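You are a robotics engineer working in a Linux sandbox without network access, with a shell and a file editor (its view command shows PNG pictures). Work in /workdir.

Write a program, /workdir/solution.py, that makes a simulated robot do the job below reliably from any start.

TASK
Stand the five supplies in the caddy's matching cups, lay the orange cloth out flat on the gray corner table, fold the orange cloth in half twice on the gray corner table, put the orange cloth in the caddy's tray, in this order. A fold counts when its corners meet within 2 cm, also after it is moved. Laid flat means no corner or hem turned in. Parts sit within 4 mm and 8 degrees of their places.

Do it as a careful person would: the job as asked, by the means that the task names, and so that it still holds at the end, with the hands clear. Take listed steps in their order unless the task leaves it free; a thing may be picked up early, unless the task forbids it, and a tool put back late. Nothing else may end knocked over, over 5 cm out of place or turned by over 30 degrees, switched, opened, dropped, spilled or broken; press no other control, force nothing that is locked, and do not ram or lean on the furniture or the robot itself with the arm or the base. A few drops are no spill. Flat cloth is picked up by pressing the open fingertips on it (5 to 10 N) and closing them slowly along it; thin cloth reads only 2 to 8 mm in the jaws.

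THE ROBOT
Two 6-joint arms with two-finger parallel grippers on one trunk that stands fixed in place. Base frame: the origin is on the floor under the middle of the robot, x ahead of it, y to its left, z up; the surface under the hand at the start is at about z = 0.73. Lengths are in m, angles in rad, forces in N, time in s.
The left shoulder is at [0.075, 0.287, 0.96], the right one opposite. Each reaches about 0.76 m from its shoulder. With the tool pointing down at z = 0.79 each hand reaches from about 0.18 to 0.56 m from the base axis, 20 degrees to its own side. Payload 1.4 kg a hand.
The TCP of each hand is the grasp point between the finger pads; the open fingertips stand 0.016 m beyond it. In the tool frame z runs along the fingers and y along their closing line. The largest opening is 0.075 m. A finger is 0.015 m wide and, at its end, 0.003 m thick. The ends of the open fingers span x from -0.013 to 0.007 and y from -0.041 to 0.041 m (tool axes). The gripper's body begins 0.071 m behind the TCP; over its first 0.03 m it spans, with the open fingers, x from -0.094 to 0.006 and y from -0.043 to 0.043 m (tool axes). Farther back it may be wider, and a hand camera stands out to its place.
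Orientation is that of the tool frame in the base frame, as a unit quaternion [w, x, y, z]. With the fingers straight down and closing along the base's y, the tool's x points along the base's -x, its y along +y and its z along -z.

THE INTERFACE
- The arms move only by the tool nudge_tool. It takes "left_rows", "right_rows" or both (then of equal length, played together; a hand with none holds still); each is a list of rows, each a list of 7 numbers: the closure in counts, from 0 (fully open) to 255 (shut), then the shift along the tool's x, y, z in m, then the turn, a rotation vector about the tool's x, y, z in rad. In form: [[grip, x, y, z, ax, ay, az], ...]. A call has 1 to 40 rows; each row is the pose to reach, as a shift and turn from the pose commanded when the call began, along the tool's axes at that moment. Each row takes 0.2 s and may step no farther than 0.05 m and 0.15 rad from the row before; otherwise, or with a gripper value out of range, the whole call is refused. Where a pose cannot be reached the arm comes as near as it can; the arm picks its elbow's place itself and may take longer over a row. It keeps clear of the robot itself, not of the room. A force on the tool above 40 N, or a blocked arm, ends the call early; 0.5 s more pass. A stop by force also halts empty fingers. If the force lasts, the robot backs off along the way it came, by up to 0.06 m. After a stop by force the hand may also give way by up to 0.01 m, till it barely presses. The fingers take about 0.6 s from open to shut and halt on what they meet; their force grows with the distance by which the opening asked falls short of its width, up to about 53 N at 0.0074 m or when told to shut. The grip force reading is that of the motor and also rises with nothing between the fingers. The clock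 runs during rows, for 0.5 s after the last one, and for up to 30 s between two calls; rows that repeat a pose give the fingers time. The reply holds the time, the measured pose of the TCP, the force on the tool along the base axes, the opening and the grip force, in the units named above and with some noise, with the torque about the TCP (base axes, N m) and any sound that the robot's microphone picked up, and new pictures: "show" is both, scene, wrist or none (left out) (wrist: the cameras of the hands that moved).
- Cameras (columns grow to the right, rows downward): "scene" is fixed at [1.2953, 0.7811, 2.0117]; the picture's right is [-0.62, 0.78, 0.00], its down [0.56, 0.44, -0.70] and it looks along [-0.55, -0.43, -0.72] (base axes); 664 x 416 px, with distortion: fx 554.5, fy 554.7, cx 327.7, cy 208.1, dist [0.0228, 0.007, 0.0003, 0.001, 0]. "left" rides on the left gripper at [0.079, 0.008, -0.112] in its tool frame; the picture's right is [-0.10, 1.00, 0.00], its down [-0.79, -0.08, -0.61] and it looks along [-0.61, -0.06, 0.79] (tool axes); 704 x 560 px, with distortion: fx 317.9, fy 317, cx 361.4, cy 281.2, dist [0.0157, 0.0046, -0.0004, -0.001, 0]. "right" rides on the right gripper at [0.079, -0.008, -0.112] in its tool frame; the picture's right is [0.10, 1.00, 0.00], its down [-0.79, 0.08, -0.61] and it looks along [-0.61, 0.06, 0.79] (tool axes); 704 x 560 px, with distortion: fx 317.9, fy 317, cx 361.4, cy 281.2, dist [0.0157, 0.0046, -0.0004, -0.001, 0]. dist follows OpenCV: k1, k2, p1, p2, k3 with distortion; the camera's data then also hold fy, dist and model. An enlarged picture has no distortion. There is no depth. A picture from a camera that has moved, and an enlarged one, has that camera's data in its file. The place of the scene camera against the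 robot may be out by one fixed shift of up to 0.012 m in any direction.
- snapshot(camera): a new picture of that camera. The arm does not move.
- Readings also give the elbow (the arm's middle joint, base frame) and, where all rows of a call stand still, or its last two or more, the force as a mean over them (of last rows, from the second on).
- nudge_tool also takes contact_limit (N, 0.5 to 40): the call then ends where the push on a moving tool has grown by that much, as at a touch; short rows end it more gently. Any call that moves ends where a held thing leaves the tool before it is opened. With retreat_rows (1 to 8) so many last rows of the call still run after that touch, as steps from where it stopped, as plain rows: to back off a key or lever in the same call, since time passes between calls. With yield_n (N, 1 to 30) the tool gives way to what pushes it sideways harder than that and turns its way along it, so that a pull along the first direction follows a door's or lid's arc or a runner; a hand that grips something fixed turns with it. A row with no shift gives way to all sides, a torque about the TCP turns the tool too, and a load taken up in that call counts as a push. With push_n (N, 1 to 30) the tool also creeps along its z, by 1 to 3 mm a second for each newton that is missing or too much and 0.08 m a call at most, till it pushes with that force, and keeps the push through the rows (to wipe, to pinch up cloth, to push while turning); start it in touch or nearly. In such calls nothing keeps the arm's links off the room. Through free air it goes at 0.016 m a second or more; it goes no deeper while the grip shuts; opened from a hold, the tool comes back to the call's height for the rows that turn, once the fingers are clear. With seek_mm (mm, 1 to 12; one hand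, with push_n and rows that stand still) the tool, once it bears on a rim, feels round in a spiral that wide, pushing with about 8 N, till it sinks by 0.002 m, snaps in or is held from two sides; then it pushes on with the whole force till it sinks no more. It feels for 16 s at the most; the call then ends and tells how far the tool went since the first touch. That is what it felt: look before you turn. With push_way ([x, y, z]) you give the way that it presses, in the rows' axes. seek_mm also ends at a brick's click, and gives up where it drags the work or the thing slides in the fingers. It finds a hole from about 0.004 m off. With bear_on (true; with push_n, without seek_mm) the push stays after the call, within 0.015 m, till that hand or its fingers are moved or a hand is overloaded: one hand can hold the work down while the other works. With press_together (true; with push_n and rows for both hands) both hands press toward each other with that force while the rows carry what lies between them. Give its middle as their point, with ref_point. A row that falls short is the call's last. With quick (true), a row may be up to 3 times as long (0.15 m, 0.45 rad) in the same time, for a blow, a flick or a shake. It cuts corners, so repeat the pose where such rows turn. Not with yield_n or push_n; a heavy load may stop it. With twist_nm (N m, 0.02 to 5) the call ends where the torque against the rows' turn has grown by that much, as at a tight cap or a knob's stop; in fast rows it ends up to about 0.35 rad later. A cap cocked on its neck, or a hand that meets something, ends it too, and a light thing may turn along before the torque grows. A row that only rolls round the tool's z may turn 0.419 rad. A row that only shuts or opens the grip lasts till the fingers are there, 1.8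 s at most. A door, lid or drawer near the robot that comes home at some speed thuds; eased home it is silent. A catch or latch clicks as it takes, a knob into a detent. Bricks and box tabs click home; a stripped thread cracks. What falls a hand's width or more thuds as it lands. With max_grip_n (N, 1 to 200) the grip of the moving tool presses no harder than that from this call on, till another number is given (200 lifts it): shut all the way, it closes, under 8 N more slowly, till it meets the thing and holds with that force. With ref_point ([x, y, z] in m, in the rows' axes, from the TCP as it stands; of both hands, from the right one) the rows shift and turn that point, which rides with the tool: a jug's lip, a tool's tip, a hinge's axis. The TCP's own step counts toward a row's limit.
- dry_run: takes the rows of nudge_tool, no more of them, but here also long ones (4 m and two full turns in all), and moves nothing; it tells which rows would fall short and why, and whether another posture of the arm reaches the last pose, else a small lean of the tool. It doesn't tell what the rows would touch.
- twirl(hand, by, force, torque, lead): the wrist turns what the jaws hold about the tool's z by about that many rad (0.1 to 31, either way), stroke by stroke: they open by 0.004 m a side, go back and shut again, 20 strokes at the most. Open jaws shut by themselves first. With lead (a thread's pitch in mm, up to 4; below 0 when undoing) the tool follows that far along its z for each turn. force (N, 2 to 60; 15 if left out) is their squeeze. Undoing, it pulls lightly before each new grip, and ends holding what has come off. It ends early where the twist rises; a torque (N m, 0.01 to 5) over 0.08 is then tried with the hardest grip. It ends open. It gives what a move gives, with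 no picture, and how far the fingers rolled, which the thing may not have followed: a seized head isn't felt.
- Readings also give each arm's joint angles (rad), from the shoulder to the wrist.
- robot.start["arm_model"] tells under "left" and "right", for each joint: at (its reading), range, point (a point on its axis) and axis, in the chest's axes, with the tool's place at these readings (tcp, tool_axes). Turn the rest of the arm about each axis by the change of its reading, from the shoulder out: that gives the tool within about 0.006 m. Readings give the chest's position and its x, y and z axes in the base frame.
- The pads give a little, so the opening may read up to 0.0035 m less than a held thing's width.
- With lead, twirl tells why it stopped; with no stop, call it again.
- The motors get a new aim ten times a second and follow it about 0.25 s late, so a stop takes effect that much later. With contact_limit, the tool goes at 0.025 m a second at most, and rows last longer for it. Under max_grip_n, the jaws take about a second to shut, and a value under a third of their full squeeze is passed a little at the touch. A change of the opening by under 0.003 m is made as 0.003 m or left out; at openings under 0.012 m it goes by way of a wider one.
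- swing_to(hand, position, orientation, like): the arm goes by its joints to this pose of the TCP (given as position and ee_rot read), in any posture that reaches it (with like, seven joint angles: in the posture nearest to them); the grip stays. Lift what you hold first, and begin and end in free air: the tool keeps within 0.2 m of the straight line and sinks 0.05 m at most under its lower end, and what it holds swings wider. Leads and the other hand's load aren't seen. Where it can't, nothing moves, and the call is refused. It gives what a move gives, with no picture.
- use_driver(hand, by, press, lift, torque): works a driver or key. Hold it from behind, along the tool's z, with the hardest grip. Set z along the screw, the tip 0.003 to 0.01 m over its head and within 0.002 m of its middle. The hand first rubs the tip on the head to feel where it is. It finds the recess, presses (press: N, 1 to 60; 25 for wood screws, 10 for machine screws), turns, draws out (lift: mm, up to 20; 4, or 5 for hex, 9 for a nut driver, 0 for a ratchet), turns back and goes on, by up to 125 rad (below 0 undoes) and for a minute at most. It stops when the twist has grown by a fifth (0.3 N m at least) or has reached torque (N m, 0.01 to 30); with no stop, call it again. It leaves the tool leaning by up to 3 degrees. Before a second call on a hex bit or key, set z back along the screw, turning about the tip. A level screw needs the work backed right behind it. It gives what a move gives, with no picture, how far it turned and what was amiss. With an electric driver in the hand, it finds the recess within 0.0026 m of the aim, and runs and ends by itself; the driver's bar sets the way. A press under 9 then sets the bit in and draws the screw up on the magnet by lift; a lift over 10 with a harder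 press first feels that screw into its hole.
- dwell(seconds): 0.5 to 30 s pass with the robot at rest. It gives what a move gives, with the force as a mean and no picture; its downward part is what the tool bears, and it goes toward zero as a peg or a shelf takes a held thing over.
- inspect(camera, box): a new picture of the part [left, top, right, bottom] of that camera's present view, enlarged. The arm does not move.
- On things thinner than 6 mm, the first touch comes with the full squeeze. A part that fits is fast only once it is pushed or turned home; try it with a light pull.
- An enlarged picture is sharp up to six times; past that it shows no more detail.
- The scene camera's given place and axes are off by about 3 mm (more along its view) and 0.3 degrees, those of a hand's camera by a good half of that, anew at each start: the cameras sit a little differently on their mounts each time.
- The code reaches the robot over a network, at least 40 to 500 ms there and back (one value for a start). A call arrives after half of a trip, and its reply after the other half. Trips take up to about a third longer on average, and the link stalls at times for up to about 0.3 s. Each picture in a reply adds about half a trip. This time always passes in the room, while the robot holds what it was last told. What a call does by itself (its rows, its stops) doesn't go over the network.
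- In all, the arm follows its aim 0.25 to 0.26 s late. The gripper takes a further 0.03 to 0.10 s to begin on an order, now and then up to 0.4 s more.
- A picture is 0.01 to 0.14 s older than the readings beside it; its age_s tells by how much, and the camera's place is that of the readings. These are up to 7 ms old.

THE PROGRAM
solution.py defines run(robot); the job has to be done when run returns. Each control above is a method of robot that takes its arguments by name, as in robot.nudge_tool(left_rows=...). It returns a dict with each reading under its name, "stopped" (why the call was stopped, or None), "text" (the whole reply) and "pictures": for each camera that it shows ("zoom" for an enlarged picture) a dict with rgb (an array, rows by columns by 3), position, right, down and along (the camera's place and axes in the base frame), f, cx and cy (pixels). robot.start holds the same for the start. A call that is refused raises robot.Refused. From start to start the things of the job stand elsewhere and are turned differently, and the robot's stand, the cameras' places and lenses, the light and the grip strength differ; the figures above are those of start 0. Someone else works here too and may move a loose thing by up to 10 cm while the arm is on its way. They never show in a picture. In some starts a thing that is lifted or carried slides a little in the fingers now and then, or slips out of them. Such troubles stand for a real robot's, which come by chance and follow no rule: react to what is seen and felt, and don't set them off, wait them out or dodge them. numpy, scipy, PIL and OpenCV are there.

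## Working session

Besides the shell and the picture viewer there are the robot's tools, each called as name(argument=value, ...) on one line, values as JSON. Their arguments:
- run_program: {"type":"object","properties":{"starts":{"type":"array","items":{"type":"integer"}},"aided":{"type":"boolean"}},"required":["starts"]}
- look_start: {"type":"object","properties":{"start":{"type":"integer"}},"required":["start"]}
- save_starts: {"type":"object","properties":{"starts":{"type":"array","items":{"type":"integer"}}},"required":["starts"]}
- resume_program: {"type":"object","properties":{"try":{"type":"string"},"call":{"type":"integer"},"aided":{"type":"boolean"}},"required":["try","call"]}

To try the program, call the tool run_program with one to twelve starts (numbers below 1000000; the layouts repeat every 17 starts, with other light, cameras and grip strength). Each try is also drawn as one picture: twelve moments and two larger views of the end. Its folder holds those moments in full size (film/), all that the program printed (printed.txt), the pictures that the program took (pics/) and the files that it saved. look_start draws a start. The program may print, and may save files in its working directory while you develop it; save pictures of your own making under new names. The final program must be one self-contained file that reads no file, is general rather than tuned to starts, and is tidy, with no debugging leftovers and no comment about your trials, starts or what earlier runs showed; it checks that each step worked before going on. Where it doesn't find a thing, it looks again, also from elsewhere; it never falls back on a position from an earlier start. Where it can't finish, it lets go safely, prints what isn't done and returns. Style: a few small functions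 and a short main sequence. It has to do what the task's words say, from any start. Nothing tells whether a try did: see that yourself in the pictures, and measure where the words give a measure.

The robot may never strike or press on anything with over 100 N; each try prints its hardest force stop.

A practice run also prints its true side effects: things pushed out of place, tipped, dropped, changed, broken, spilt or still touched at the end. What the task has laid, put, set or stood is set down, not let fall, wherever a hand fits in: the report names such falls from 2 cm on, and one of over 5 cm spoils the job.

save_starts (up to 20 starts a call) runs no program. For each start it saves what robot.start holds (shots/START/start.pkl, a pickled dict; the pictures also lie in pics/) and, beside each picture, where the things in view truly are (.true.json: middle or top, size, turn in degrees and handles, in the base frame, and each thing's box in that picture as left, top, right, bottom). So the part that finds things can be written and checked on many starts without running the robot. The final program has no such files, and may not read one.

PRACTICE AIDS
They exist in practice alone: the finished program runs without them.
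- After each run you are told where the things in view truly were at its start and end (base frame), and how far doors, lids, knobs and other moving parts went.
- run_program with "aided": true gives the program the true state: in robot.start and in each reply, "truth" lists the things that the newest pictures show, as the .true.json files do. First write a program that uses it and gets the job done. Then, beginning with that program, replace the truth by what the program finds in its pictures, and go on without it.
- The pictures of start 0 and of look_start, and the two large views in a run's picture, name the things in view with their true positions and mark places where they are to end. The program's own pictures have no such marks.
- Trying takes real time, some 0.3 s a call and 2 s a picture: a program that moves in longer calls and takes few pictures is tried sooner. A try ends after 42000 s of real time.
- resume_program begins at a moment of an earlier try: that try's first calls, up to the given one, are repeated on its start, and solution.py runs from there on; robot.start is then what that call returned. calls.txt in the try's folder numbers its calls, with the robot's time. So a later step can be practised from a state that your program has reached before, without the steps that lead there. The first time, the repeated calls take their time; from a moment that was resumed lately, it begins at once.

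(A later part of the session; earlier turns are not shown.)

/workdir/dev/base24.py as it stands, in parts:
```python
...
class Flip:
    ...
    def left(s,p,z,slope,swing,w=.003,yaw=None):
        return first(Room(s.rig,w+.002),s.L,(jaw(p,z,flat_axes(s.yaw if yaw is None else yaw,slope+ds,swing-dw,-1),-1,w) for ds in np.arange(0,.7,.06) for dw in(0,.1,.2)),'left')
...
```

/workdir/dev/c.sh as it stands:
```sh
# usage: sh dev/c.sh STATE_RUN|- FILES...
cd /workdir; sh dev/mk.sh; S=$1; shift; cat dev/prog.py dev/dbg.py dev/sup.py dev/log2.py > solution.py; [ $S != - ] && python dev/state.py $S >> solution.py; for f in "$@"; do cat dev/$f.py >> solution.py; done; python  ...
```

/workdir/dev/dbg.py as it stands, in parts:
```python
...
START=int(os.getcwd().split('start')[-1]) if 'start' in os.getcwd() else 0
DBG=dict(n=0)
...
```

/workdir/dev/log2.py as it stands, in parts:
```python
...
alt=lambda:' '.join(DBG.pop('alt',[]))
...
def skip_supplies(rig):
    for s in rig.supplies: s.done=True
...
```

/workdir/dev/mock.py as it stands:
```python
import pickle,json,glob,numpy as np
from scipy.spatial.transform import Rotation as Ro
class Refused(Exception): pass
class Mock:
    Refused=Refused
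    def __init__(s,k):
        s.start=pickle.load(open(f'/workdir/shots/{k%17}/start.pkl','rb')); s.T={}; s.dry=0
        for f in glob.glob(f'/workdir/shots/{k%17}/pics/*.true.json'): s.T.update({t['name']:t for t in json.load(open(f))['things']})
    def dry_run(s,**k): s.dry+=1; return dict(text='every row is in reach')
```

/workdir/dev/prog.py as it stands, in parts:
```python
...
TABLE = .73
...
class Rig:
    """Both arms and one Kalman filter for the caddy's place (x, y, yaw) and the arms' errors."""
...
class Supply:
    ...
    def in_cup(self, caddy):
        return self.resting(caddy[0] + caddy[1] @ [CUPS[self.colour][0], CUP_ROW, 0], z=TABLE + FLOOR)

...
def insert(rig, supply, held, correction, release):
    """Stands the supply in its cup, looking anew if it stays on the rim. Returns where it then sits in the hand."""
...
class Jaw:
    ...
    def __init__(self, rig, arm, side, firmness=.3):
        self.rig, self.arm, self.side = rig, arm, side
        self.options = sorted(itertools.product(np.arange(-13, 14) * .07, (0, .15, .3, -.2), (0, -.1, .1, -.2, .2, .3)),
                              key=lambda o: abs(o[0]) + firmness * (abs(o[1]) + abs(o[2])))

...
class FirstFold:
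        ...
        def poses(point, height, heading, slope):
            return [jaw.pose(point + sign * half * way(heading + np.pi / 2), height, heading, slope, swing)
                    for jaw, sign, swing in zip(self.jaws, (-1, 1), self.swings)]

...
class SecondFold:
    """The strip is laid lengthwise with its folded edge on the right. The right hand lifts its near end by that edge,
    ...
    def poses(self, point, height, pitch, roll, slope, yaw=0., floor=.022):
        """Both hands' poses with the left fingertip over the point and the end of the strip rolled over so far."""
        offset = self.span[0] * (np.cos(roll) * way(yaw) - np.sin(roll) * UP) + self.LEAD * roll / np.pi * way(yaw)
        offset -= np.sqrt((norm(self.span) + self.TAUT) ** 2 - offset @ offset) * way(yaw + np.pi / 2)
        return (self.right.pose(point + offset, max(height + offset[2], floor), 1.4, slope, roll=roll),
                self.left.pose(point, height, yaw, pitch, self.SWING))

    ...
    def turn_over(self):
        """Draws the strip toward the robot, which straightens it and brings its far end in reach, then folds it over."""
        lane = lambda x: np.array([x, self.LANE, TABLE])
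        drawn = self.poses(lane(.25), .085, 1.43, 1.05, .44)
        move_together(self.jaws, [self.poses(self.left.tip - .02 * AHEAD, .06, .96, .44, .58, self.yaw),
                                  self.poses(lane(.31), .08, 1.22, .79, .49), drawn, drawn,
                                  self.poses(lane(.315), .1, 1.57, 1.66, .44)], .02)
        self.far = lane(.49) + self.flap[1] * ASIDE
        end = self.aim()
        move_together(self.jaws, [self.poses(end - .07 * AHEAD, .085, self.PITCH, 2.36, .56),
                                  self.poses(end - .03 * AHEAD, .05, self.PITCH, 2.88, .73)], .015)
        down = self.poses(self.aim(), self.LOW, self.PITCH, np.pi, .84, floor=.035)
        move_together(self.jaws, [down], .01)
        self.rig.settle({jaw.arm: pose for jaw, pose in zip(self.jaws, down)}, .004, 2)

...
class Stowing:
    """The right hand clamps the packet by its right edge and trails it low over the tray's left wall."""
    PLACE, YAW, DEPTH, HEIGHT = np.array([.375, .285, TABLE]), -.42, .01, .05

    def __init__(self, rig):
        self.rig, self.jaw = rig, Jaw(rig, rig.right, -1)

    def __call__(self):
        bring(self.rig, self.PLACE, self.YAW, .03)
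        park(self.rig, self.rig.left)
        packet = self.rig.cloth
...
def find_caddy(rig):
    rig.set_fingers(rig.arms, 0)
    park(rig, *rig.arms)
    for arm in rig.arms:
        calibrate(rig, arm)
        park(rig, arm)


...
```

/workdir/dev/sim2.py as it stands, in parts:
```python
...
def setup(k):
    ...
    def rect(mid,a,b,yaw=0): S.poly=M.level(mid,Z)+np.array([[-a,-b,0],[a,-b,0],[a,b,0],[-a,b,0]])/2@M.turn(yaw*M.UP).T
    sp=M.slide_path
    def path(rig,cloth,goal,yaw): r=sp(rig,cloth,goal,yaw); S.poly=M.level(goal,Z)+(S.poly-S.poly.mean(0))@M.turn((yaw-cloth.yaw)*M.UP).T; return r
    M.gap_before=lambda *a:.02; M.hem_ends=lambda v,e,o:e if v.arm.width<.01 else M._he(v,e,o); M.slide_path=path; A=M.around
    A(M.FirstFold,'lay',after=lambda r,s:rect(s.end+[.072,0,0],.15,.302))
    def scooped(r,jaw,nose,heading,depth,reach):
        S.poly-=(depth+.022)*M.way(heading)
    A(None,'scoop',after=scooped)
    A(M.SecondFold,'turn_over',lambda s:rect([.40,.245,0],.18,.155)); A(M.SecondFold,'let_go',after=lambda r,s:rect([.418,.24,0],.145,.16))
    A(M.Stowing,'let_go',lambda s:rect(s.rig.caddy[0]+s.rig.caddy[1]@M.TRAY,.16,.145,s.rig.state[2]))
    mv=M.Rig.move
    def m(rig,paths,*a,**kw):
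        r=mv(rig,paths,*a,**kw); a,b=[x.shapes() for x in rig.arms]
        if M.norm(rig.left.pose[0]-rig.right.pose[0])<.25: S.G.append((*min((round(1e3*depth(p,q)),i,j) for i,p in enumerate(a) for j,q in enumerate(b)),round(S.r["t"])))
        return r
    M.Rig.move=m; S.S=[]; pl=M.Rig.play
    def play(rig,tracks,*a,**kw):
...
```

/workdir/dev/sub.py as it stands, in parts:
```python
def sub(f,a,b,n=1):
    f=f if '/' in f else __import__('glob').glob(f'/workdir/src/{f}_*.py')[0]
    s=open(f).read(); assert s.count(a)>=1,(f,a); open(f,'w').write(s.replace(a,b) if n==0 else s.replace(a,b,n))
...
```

```bash
cd /workdir && cat dev/sim.py | head -60; cat > dev/y1.py <<'E'
import sys; sys.path.insert(0,'/workdir/dev')
from sim2 import *
for k in map(int,sys.argv[1:]):
    M,S=setup(k); rig=M.Rig(S); M.find_caddy(rig); M.skip_supplies(rig)
    print('layout',k,'white',rig.supplies[3].in_cup(rig.caddy)[:2].round(3))
    f=M.SecondFold(rig); f.span=np.array([-.01,-.1,.024]); rig.right.opening=rig.left.opening=0
    for lane in .26,.28,.3,.32,.34,.36:
        row=[]
        for x in .41,.43,.445,.46,.475,.49:
            try:
                f.poses(np.array([x,lane,.73]),.025,f.PITCH,np.pi,.84,floor=.035); row.append(M.alt() or '-')
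            except M.Failed: row.append('X'); M.alt()
        print(lane,row)
E
python dev/y1.py 4 7 9 0
```

```text
"""Kinematic stand-in for the robot: ideal moves, flat drawing of the cloth."""
import sys,os,pickle,numpy as np,cv2; sys.path.insert(0,'/workdir/dev')
from mock import Mock
from scipy.spatial.transform import Rotation as Ro
class Sim(Mock):
    def __init__(s,k,M):
        super().__init__(k); s.M=M; s.r={a:b for a,b in s.start.items() if a!='pictures'}; s.arms={d:M.Arm(d,s.start,np.zeros(12)) for d in('left','right')}
        s.mount={d:(s.start['pictures'][d],a.reading) for d,a in s.arms.items()}; s.poly=np.array(s.T['orange cloth']['own_corners']); s.poly[:,2]=.732; s.short=[]
    def nudge_tool(s,show=None,**k):
        M=s.M; pics={}
        for d,a in s.arms.items():
            if d+'_rows' not in k: continue
            p,R=a.reading; rows=np.array(k[d+'_rows']); st=np.diff(np.r_[np.zeros((1,6)),rows[:,1:]],axis=0); assert len(rows)<=40 and M.norm(st[:,:3]).max()<.0501
            for row in rows:
                pose=p+R@row[1:4],R@M.turn(row[4:]); q=a.solve(pose,a.q,0)
                if q is None: s.short.append((d,pose[0].round(3).tolist(),round(s.r['t']))); q=a.solve(pose,None,0)
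                if q is not None: a.q=q
            a.reading=pose; x,y,z,w=Ro.from_matrix(pose[1]).as_quat(); J=np.zeros(7); J[a.JOINTS]=a.q
            s.r.update({d+'_position':pose[0],d+'_ee_rot':[w,x,y,z],d+'_joint angles':J,d+'_width':max(.002,.075*(1-row[0]/255))}); a.read(s.r)
            if show:
                c,(p0,R0)=s.mount[d]; W=lambda pose:pose[1]@R0.T; pic=dict(c,position=pose[0]+W(pose)@(c['position']-p0),**{n:W(pose)@c[n] for n in('right','down','along')}); pic.pop('dist',0)
                t=a.pose; H,Wd=c['rgb'].shape[:2]; u,v=np.meshgrid(np.arange(Wd),np.arange(H)); ray=(pic['along']+((u-c['cx'])/c['f'])[...,None]*pic['right']+((v-c['cy'])/c['f'])[...,None]*pic['down'])@(W(t)@W(pose).T).T
                e=t[0]+W(t)@(c['position']-p0); G=e+ray*((.732-e[2])/np.minimum(ray[...,2:],-.01)); sg=np.array([np.cross(b-a_,G-a_)[...,2] for a_,b in zip(s.poly,np.roll(s.poly,-1,0))])
                im=np.full((H,Wd,3),150,np.uint8); im[(sg>0).all(0)|(sg<0).all(0)]=(240,130,30); pic['rgb']=im; pics[d]=pic
        s.r['t']+=.5+.2*len(rows); return dict(s.r,stopped=None,text='',pictures=pics,truth=[])
    def snapshot(s,camera): return dict(truth=[dict(name='orange cloth',own_corners=s.poly,lies_open=1,top_z=.73)],pictures=s.start['pictures'])
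    def inspect(s,**k): return dict(truth=s.snapshot(0)['truth'],pictures=dict(zoom=dict(rgb=np.zeros((4,4,3),np.uint8))))
def setup(k):
    os.makedirs(f'/tmp/sim_start{k}',exist_ok=True); os.chdir(f'/tmp/sim_start{k}'); os.system('rm -f *'); import importlib.util as I
    sp=I.spec_from_file_location('sol','/workdir/solution.py'); M=I.module_from_spec(sp); sp.loader.exec_module(M); S=Sim(k,M); M.dump=lambda *a,**k:0
    def begin(robot):
        rig=M.Rig(robot); g=S.T['green caddy']; rig.state[:3]=*g['centre'][:2],np.radians(g['yaw']); rig.set_fingers(rig.arms,0); M.park(rig,*rig.arms); return rig
    M.begin=begin; slide=M.slide; drape=M.drape
    def t(rig,cloth,goal,yaw): slide(rig,cloth,goal,yaw); S.poly=M.level(goal,.732)+(S.poly-S.poly.mean(0))@M.turn((yaw-cloth.yaw)*M.UP).T
    def rect(r,l,v): S.poly=np.array([r,l,l+v,r+v]); S.poly[:,2]=.732
    def d(rig,cloth,*a):
        h=drape(rig,cloth,*a); mid=np.mean(h.ends,0); w=cloth.sides[1]/2; rect(mid+[-.14,-w,0],mid+[-.14,w,0],np.array([.145,0,0])); return h
    def fan(rig,name,c):
        M.log(name); o,a=rig.caddy
        return (o+a@[.065,-.095,0],M.unit(a@[1,-1,0])) if name in('tray','last') else (S.poly[0]*1,M.unit(np.array([-1.,-1,0])))
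    M.fan=fan; M.slide=t; M.drape=d; M.Rig.press=lambda *a:None
    return M,S
if __name__=='__main__':
    for k in map(int,sys.argv[1:]):
        M,S=setup(k); M.run(S); L=open('log.txt').read().split('\n')[:-1]; print(k,k%17,L[-1].split()[1],'t',round(S.r['t']),'short',S.short[:1],len(S.short),[l[4:] for l in L if 'None' in l or 'no tray' in l],flush=True)
layout 4 white [0.502 0.036]
0.26 ['r13', 'X', 'X', 'X', 'X', 'X']
0.28 ['r8', 'r8', 'r10', 'r14', 'X', 'X']
0.3 ['r8', 'r10', 'r14', 'X', 'X', 'X']
0.32 ['r6', 'r7', 'X', 'X', 'X', 'X']
0.34 ['-', 'r6', 'r11', 'X', 'X', 'X']
0.36 ['r6', 'r12', 'r12', 'X', 'X', 'X']
layout 7 white [ 0.433 -0.004]
0.26 ['r7', 'r4', 'r4', 'r4', '-', 'r6']
0.28 ['-', '-', '-', '-', 'r6', 'r11']
0.3 ['-', '-', '-', 'r6', 'r11', 'r12']
0.32 ['-', '-', 'r6', 'r11', 'r12', 'r14']
0.34 ['-', 'r6', 'r11', 'r12', 'r14', 'r17']
0.36 ['r6', 'r12', 'r12', 'r14', 'r20', 'X']
layout 9 white [ 0.433 -0.013]
0.26 ['r4', 'r4', '-', '-', '-', 'r6']
0.28 ['-', '-', '-', '-', 'r6', 'r11']
0.3 ['-', '-', '-', 'r6', 'r11', 'r12']
0.32 ['-', '-', 'r6', 'r11', 'r12', 'r14']
0.34 ['-', 'r6', 'r11', 'r12', 'r14', 'r17']
0.36 ['r6', 'r12', 'r12', 'r14', 'r20', 'X']
layout 0 white [ 0.494 -0.073]
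0.26 ['-', '-', '-', '-', '-', 'r6']
0.28 ['-', '-', '-', '-', 'r6', 'r11']
0.3 ['-', '-', '-', 'r6', 'r11', 'r12']
0.32 ['-', '-', 'r6', 'r11', 'r12', 'r14']
0.34 ['-', 'r6', 'r11', 'r12', 'r14', 'r20']
0.36 ['r6', 'r12', 'r12', 'r14', 'r20', 'X']
```

```bash
cd /workdir && cat dev/dbg.py dev/sup.py dev/sub.py; mkdir -p dev/old/src038 && cp src/* dev/old/src038/
```

```text
# ---- dev helpers
import os,pickle,time
np.set_printoptions(suppress=True,precision=3,linewidth=200)
START=int(os.getcwd().split('start')[-1]) if 'start' in os.getcwd() else 0
DBG=dict(n=0)
def tr(r,name): return next((t for t in r.get('truth',[]) if t['name']==name),None)
def zoom(rig,c,rad,name):
    robot=rig.robot
    if 's' not in DBG: DBG['s']=robot.start['pictures']['scene'] if 'scene' in robot.start.get('pictures',{}) else robot.snapshot(camera='scene')['pictures']['scene']
    p=DBG['s']; d=np.array(c)-p['position']; z=d@p['along']; u=np.array([p['f']*(d@p['right'])/z+p['cx'],p['f']*(d@p['down'])/z+p['cy']]); w=rad*p['f']/z
    H,W=p['rgb'].shape[:2]; u=np.clip(u,[w*1.3,w*.82],[W-1-w*1.3,H-1-w*.82])
    r=robot.inspect(camera='scene',box=[int(b) for b in(u[0]-w*1.3,u[1]-w*.82,u[0]+w*1.3,u[1]+w*.82)])
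    DBG['n']+=1; cv2.imwrite('z%02d_%s.jpg'%(DBG['n'],name),r['pictures']['zoom']['rgb'][...,::-1]); return r
def keep(view,name):
    DBG['n']+=1; cv2.imwrite('z%02d_%s.jpg'%(DBG['n'],name),view.rgb[...,::-1])
def gaps(r):
    t=tr(r,'orange cloth')
    if not t: return None
    C=np.array(t['own_corners']); return [int(1e3*norm(C[i]-C[j])) for i,j in((0,1),(2,3),(1,2),(0,3),(0,2),(1,3))]
_call=Rig.play
def _logged(self,tracks,opening=None,**k):
    r=_call(self,tracks,opening,**k); k.update({a.side+'_rows':t for a,t in tracks.items()}); DBG['c']=DBG.get('c',0)+1; DBG['r']=r
    opts={a:(len(b) if a.endswith('rows') else np.round(b,2).tolist() if isinstance(b,list) else b) for a,b in k.items()}
    extra={a:b for a,b in r.items() if not a.startswith(('left','right','chest','stopped in')) and a not in('t','text','truth','pictures','stopped')}
    with open('trace.txt','a') as f:
        print(DBG['c'],r['t'],opts,*[f"| {a.side[0]} {a.pose[0]} q{a.q.round(2)} w{a.width} F{r[a.side+'_wrist_force']}" for a in self.arms if a.side+'_rows' in k],[l for l in r['text'].split('\n') if not l.startswith(('left_','right_','chest','t:','truth')) and 'png' not in l and 'joints allow' not in l and l] or '',file=f)
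    #with open('texts.txt','a') as f: print(DBG['c'],[l for l in r['text'].split('\n') if not l.startswith(('left_','right_','chest','t:','truth'))],'\n',file=f)
    if r['t']>DBG.get('cap',400): raise TimeUp()
    return r
class TimeUp(Exception): pass
Rig.play=_logged
def dump(view,tag,**k):
    d={a:b for a,b in view.__dict__.items() if a not in('maps','free','whole','rgb','arm')}
    with open('views.pkl','ab') as f: pickle.dump(dict(tag=tag,t=DBG['r']['t'],view=d|dict(arm=view.arm.__dict__),jpg=cv2.imencode('.jpg',view.rgb,[cv2.IMWRITE_JPEG_QUALITY,95])[1],whole=cv2.imencode('.png',view.whole)[1],truth=DBG['r'].get('truth'),**k),f)
NAMES=dict(white='alcohol bottle',purple='glue stick',yellow='grease jar',red='needle tube',blue='oil bottle')
mm=lambda v:np.round(np.array(v)*1e3).astype(int).tolist()
m1=lambda v:np.round(np.array(v)*1e3,1).tolist()
def log(*a):
    with open('log.txt','a') as f: print('%.0f'%DBG['r']['t'],*[str(x).replace(', ',',') for x in a],file=f)
def wrap(name,show,owner=None):
    f=getattr(owner,name) if owner else globals()[name]
    def g(*a,**k):
        r=f(*a,**k); log(name,show(r,*a,**k)); return r
    setattr(owner,name,g) if owner else globals().__setitem__(name,g)
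_look=Rig.look
def _l(self,arm):
    v=_look(self,arm); DBG['v']=v; DBG.setdefault('T',{}).update({t['name']:t for t in DBG['r'].get('truth') or []})
    dump(v,'look',state=self.state.copy(),cov=self.cov.copy(),done=[s.done for s in self.supplies],arms=[dict(a.__dict__) for a in self.arms]); return v
Rig.look=_l
_allows=Rig.allows
def _a(self,paths):
    rows={arm.side+'_rows':arm.rows(arm.readings_for(poses)) for arm,poses in paths.items()}
    try: t=self.robot.dry_run(**rows)['text']
    except self.robot.Refused as e: t='fall short refused '+str(e)
    if 'fall short' in t:
        with open('dry.txt','a') as f: print(DBG['r']['t'],[(a.side,len(p),p[-1][0]) for a,p in paths.items()],t[:130].replace('\n',' '),file=f)
    return 'fall short' not in t
Rig.allows=_a

def _reg(r,rig,s,held0,**k):
    held,c=r; place=in_room(twisted(rig.right.pose,c),held); t=DBG['T'].get(s.name); k=DBG['T'].get('green caddy'); o=''
    if t and k:
        C=(level(k['centre'],TABLE),turn(np.radians(k['yaw'])*UP)); o=f"err{mm(place[:3]-s.in_cup(rig.caddy)[:3]-(t['centre']-s.in_cup(C)[:3]))} tilt {np.degrees(np.arccos(place[5])):.0f}/{t['tilt']}"
    return f"{s.colour} held{mm(held[:3])} {np.degrees(np.arctan2(-held[3],-held[5])):.0f} corr{mm(c[:3])} off{mm(place[:3]-s.half*place[3:]-s.in_cup(rig.caddy)[:3]+s.half*UP)} m{DBG['m']} {o}"
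_fit=Supply.fit
def _f(self,*a): r=_fit(self,*a); DBG['m']=r[1].round(1).tolist(); return r
Supply.fit=_f
_steer=Landing.steer
def _s(self,*shifts): _steer(self,*shifts); DBG.setdefault('st',[]).append(('W' if len(shifts[0])==2 else '')+','.join(map(str,mm(self.off)))+'/%.0f'%self.arm.push)
Landing.steer=_s
wrap('aim',lambda r,l,h:(len(DBG.get('st',[])),DBG.pop('st',[0])[-1:]),Landing); wrap('enter',lambda r,l:(bool(r),' '.join(DBG.pop('st',[]))),Landing); wrap('rest',lambda r,l:' '.join(DBG.pop('st',[])),Landing)
wrap('regard',_reg); wrap('take',lambda r,rig,s,g,o:(s.colour,r is not None and mm(r[:3]),rig.right.width)); wrap('put',lambda r,rig,s,h,g,*a:(s.colour,g,bool(s.done)))
wrap('survey',lambda r,rig,*a:[(s.colour,s.place is not None and int(s.place[5]>.9)) for s in rig.supplies if not s.done]); wrap('check_cups',lambda r,rig:[bool(s.done) for s in rig.supplies])
def begin(robot):
    rig=Rig(robot); rig.set_fingers(rig.arms,0); park(rig,*rig.arms)
    for arm in rig.arms: calibrate(rig,arm); park(rig,arm)
    return rig
def run_supplies(robot):
    rig=begin(robot)
    try: stand_supplies(rig)
    except Failed as e: print(e)
    park(rig,rig.right)
def sub(f,a,b,n=1):
    f=f if '/' in f else __import__('glob').glob(f'/workdir/src/{f}_*.py')[0]
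    s=open(f).read(); assert s.count(a)>=1,(f,a); open(f,'w').write(s.replace(a,b) if n==0 else s.replace(a,b,n))
def cut(f,a,b,new):
    f=f if '/' in f else __import__('glob').glob(f'/workdir/src/{f}_*.py')[0]
    s=open(f).read(); i=s.index(a); j=s.index(b,i) if b else len(s); open(f,'w').write(s[:i]+new+s[j:])
```

```bash
cd /workdir && python - <<'E'
import sys; sys.path.insert(0,'dev')
from sub import *
sub('g',"drawn = self.poses(lane(.25), .085, 1.43, 1.05, .44)","drawn = self.poses(lane(.237), .092, 1.43, 1.05, .44)")
sub('g',"self.poses(lane(.31), .08, 1.22, .79, .49), drawn, drawn,","self.poses(lane(.3), .08, 1.22, .79, .49), drawn, drawn,")
sub('g',"self.poses(lane(.315), .1, 1.57, 1.66, .44)], .02)","self.poses(lane(.298), .103, 1.57, 1.66, .44)], .02)")
sub('g',"self.far = lane(.49)","self.far = lane(.467)")
sub('f',"(0, -.1, .1, -.2, .2, .3))","(0, -.1, .1, -.2, .2, -.3, .3))")
sub('g',"np.array([.375, .285, TABLE]), -.42, .01, .05","np.array([.37, .285, TABLE]), -.42, .005, .05")
sub('/workdir/dev/sim2.py',"rect([.40,.245,0],.18,.155)","rect([.38,.245,0],.18,.155)")
sub('/workdir/dev/sim2.py',"rect([.418,.24,0],.145,.16)","rect([.39,.24,0],.145,.16)")
E
cat > dev/exp30.py <<'E'
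DBG['cap']=1500
_v=START//17
Stowing.DEPTH=(.003,.006)[_v%2]; SecondFold.BITE=(.005,.005,.01,.01)[_v%4]; SecondFold.TAUT=.006
E
sh dev/c.sh - exp30; nproc; (for k in 0 1 2 3 4 5 6 7 8 9 10 11 12 13 14 15 16; do echo $k; done) | xargs -P 8 -I{} sh -c 'python dev/sim2.py {} {} 2>&1 | head -1 | cut -c1-420'; grep -h "see" runs/038_start*/log.txt | grep "\[2\]" | cut -c1-70
```

```text
undefined STATE in resumed
2
Done.
Done.
Done.
Done.
Done.
Done.
Done.
Done.
Done.
Done.
Done.
Done.
Done.
Done.
Done.
Done.
Done.
300 see [151,180] a24 [424,232] 10 [2] =11/10
321 see [169,156] a23 [383,277] -11 [2] =12/12
347 see [164,154] a23 [374,283] -32 [2] =11/11
278 see [152,173] a23 [423,252] 5 [2] =17/17
299 see [164,154] a23 [382,306] -11 [2] =17/17
342 see [152,170] a24 [415,233] 8 [2] =14/14
367 see [167,158] a24 [372,276] -13 [2] =15/15
277 see [152,172] a24 [419,242] 5 [2] =12/12
298 see [167,155] a24 [380,293] -11 [2] =13/13
311 see [147,173] a23 [421,251] 5 [2] =10/10
334 see [165,150] a23 [378,307] -13 [2] =13/13
304 see [148,178] a24 [420,233] 0 [2] =12/10
327 see [170,163] a25 [372,282] -18 [2] =12/10
310 see [150,174] a23 [427,238] 9 [2] =13/13
333 see [172,154] a23 [388,286] -17 [2] =16/16
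279 see [152,172] a23 [415,236] 7 [2] =11/11
300 see [165,156] a24 [378,281] -13 [2] =13/13
274 see [152,173] a24 [418,236] 4 [2] =9/8
295 see [168,162] a25 [376,286] -9 [2] =11/10
279 see [153,179] a24 [421,232] 11 [2] =12/12
300 see [167,154] a23 [372,280] -18 [2] =15/15
321 see [161,170] a25 [407,230] 1 [2] =27/27
346 see [167,168] a26 [370,289] -13 [2] =28/28
286 see [153,175] a25 [418,218] 10 [2] =14/14
308 see [165,155] a24 [376,267] -13 [2] =15/15
```

```bash
cd /workdir && time python dev/sim2.py 0 1 2 3 4 6 7 9 11 12 16 2>&1 | grep -v "^Done" | cut -c1-420
```

```text
0 285 [] [] [] slides 8 ['r4 r4', '', '']    2.0  supplies []
1 284 [] [] [] slides 8 ['r4 r4', '', '']    2.0  supplies []
2 287 [] [] [] slides 8 ['r4 r4', '', '']    2.0  supplies [(11, 5, 'r', 264)]
3 287 [] [] [] slides 8 ['r4 r4', '', '']    2.0 r6 supplies [(8, 5, 'r', 264)]
4 282 [] [] [] slides 8 ['r4 r8 r12 r12 r8', '', '']    2.0  supplies [(13, 6, 'r', 144), (14, 4, 'r', 171), (14, 6, 'r', 140), (14, 6, 'r', 141), (14, 6, 'r', 142)]
6 282 [] [] [] slides 8 ['r4 r8 r12 r12 r8', 'r11', 'r4']    2.0  supplies []
7 282 [] [] [] slides 8 ['r4 r4', '', '']    2.0  supplies [(11, 4, 'r', 260), (13, 5, 'r', 171), (14, 5, 'r', 167), (14, 5, 'r', 172), (17, 5, 'r', 173)]
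9 284 [] [] [] slides 8 ['r4 r4', '', '']    2.0  supplies [(9, 4, 'r', 261), (18, 5, 'r', 169), (18, 5, 'r', 172), (19, 5, 'r', 127), (20, 5, 'r', 128)]
11 286 [] [] [] slides 8 ['r4 r4', '', '']    2.0 r6 r11 r11 supplies [(23, 4, 'r', 269)]
12 284 [] [] [] slides 8 ['r4 r4', '', '']    2.0  supplies []
16 285 [] [] [] slides 8 ['r4 r4', '', '']    2.0  supplies []
real	2m55.698s
user	2m43.547s
sys	0m15.740s
```

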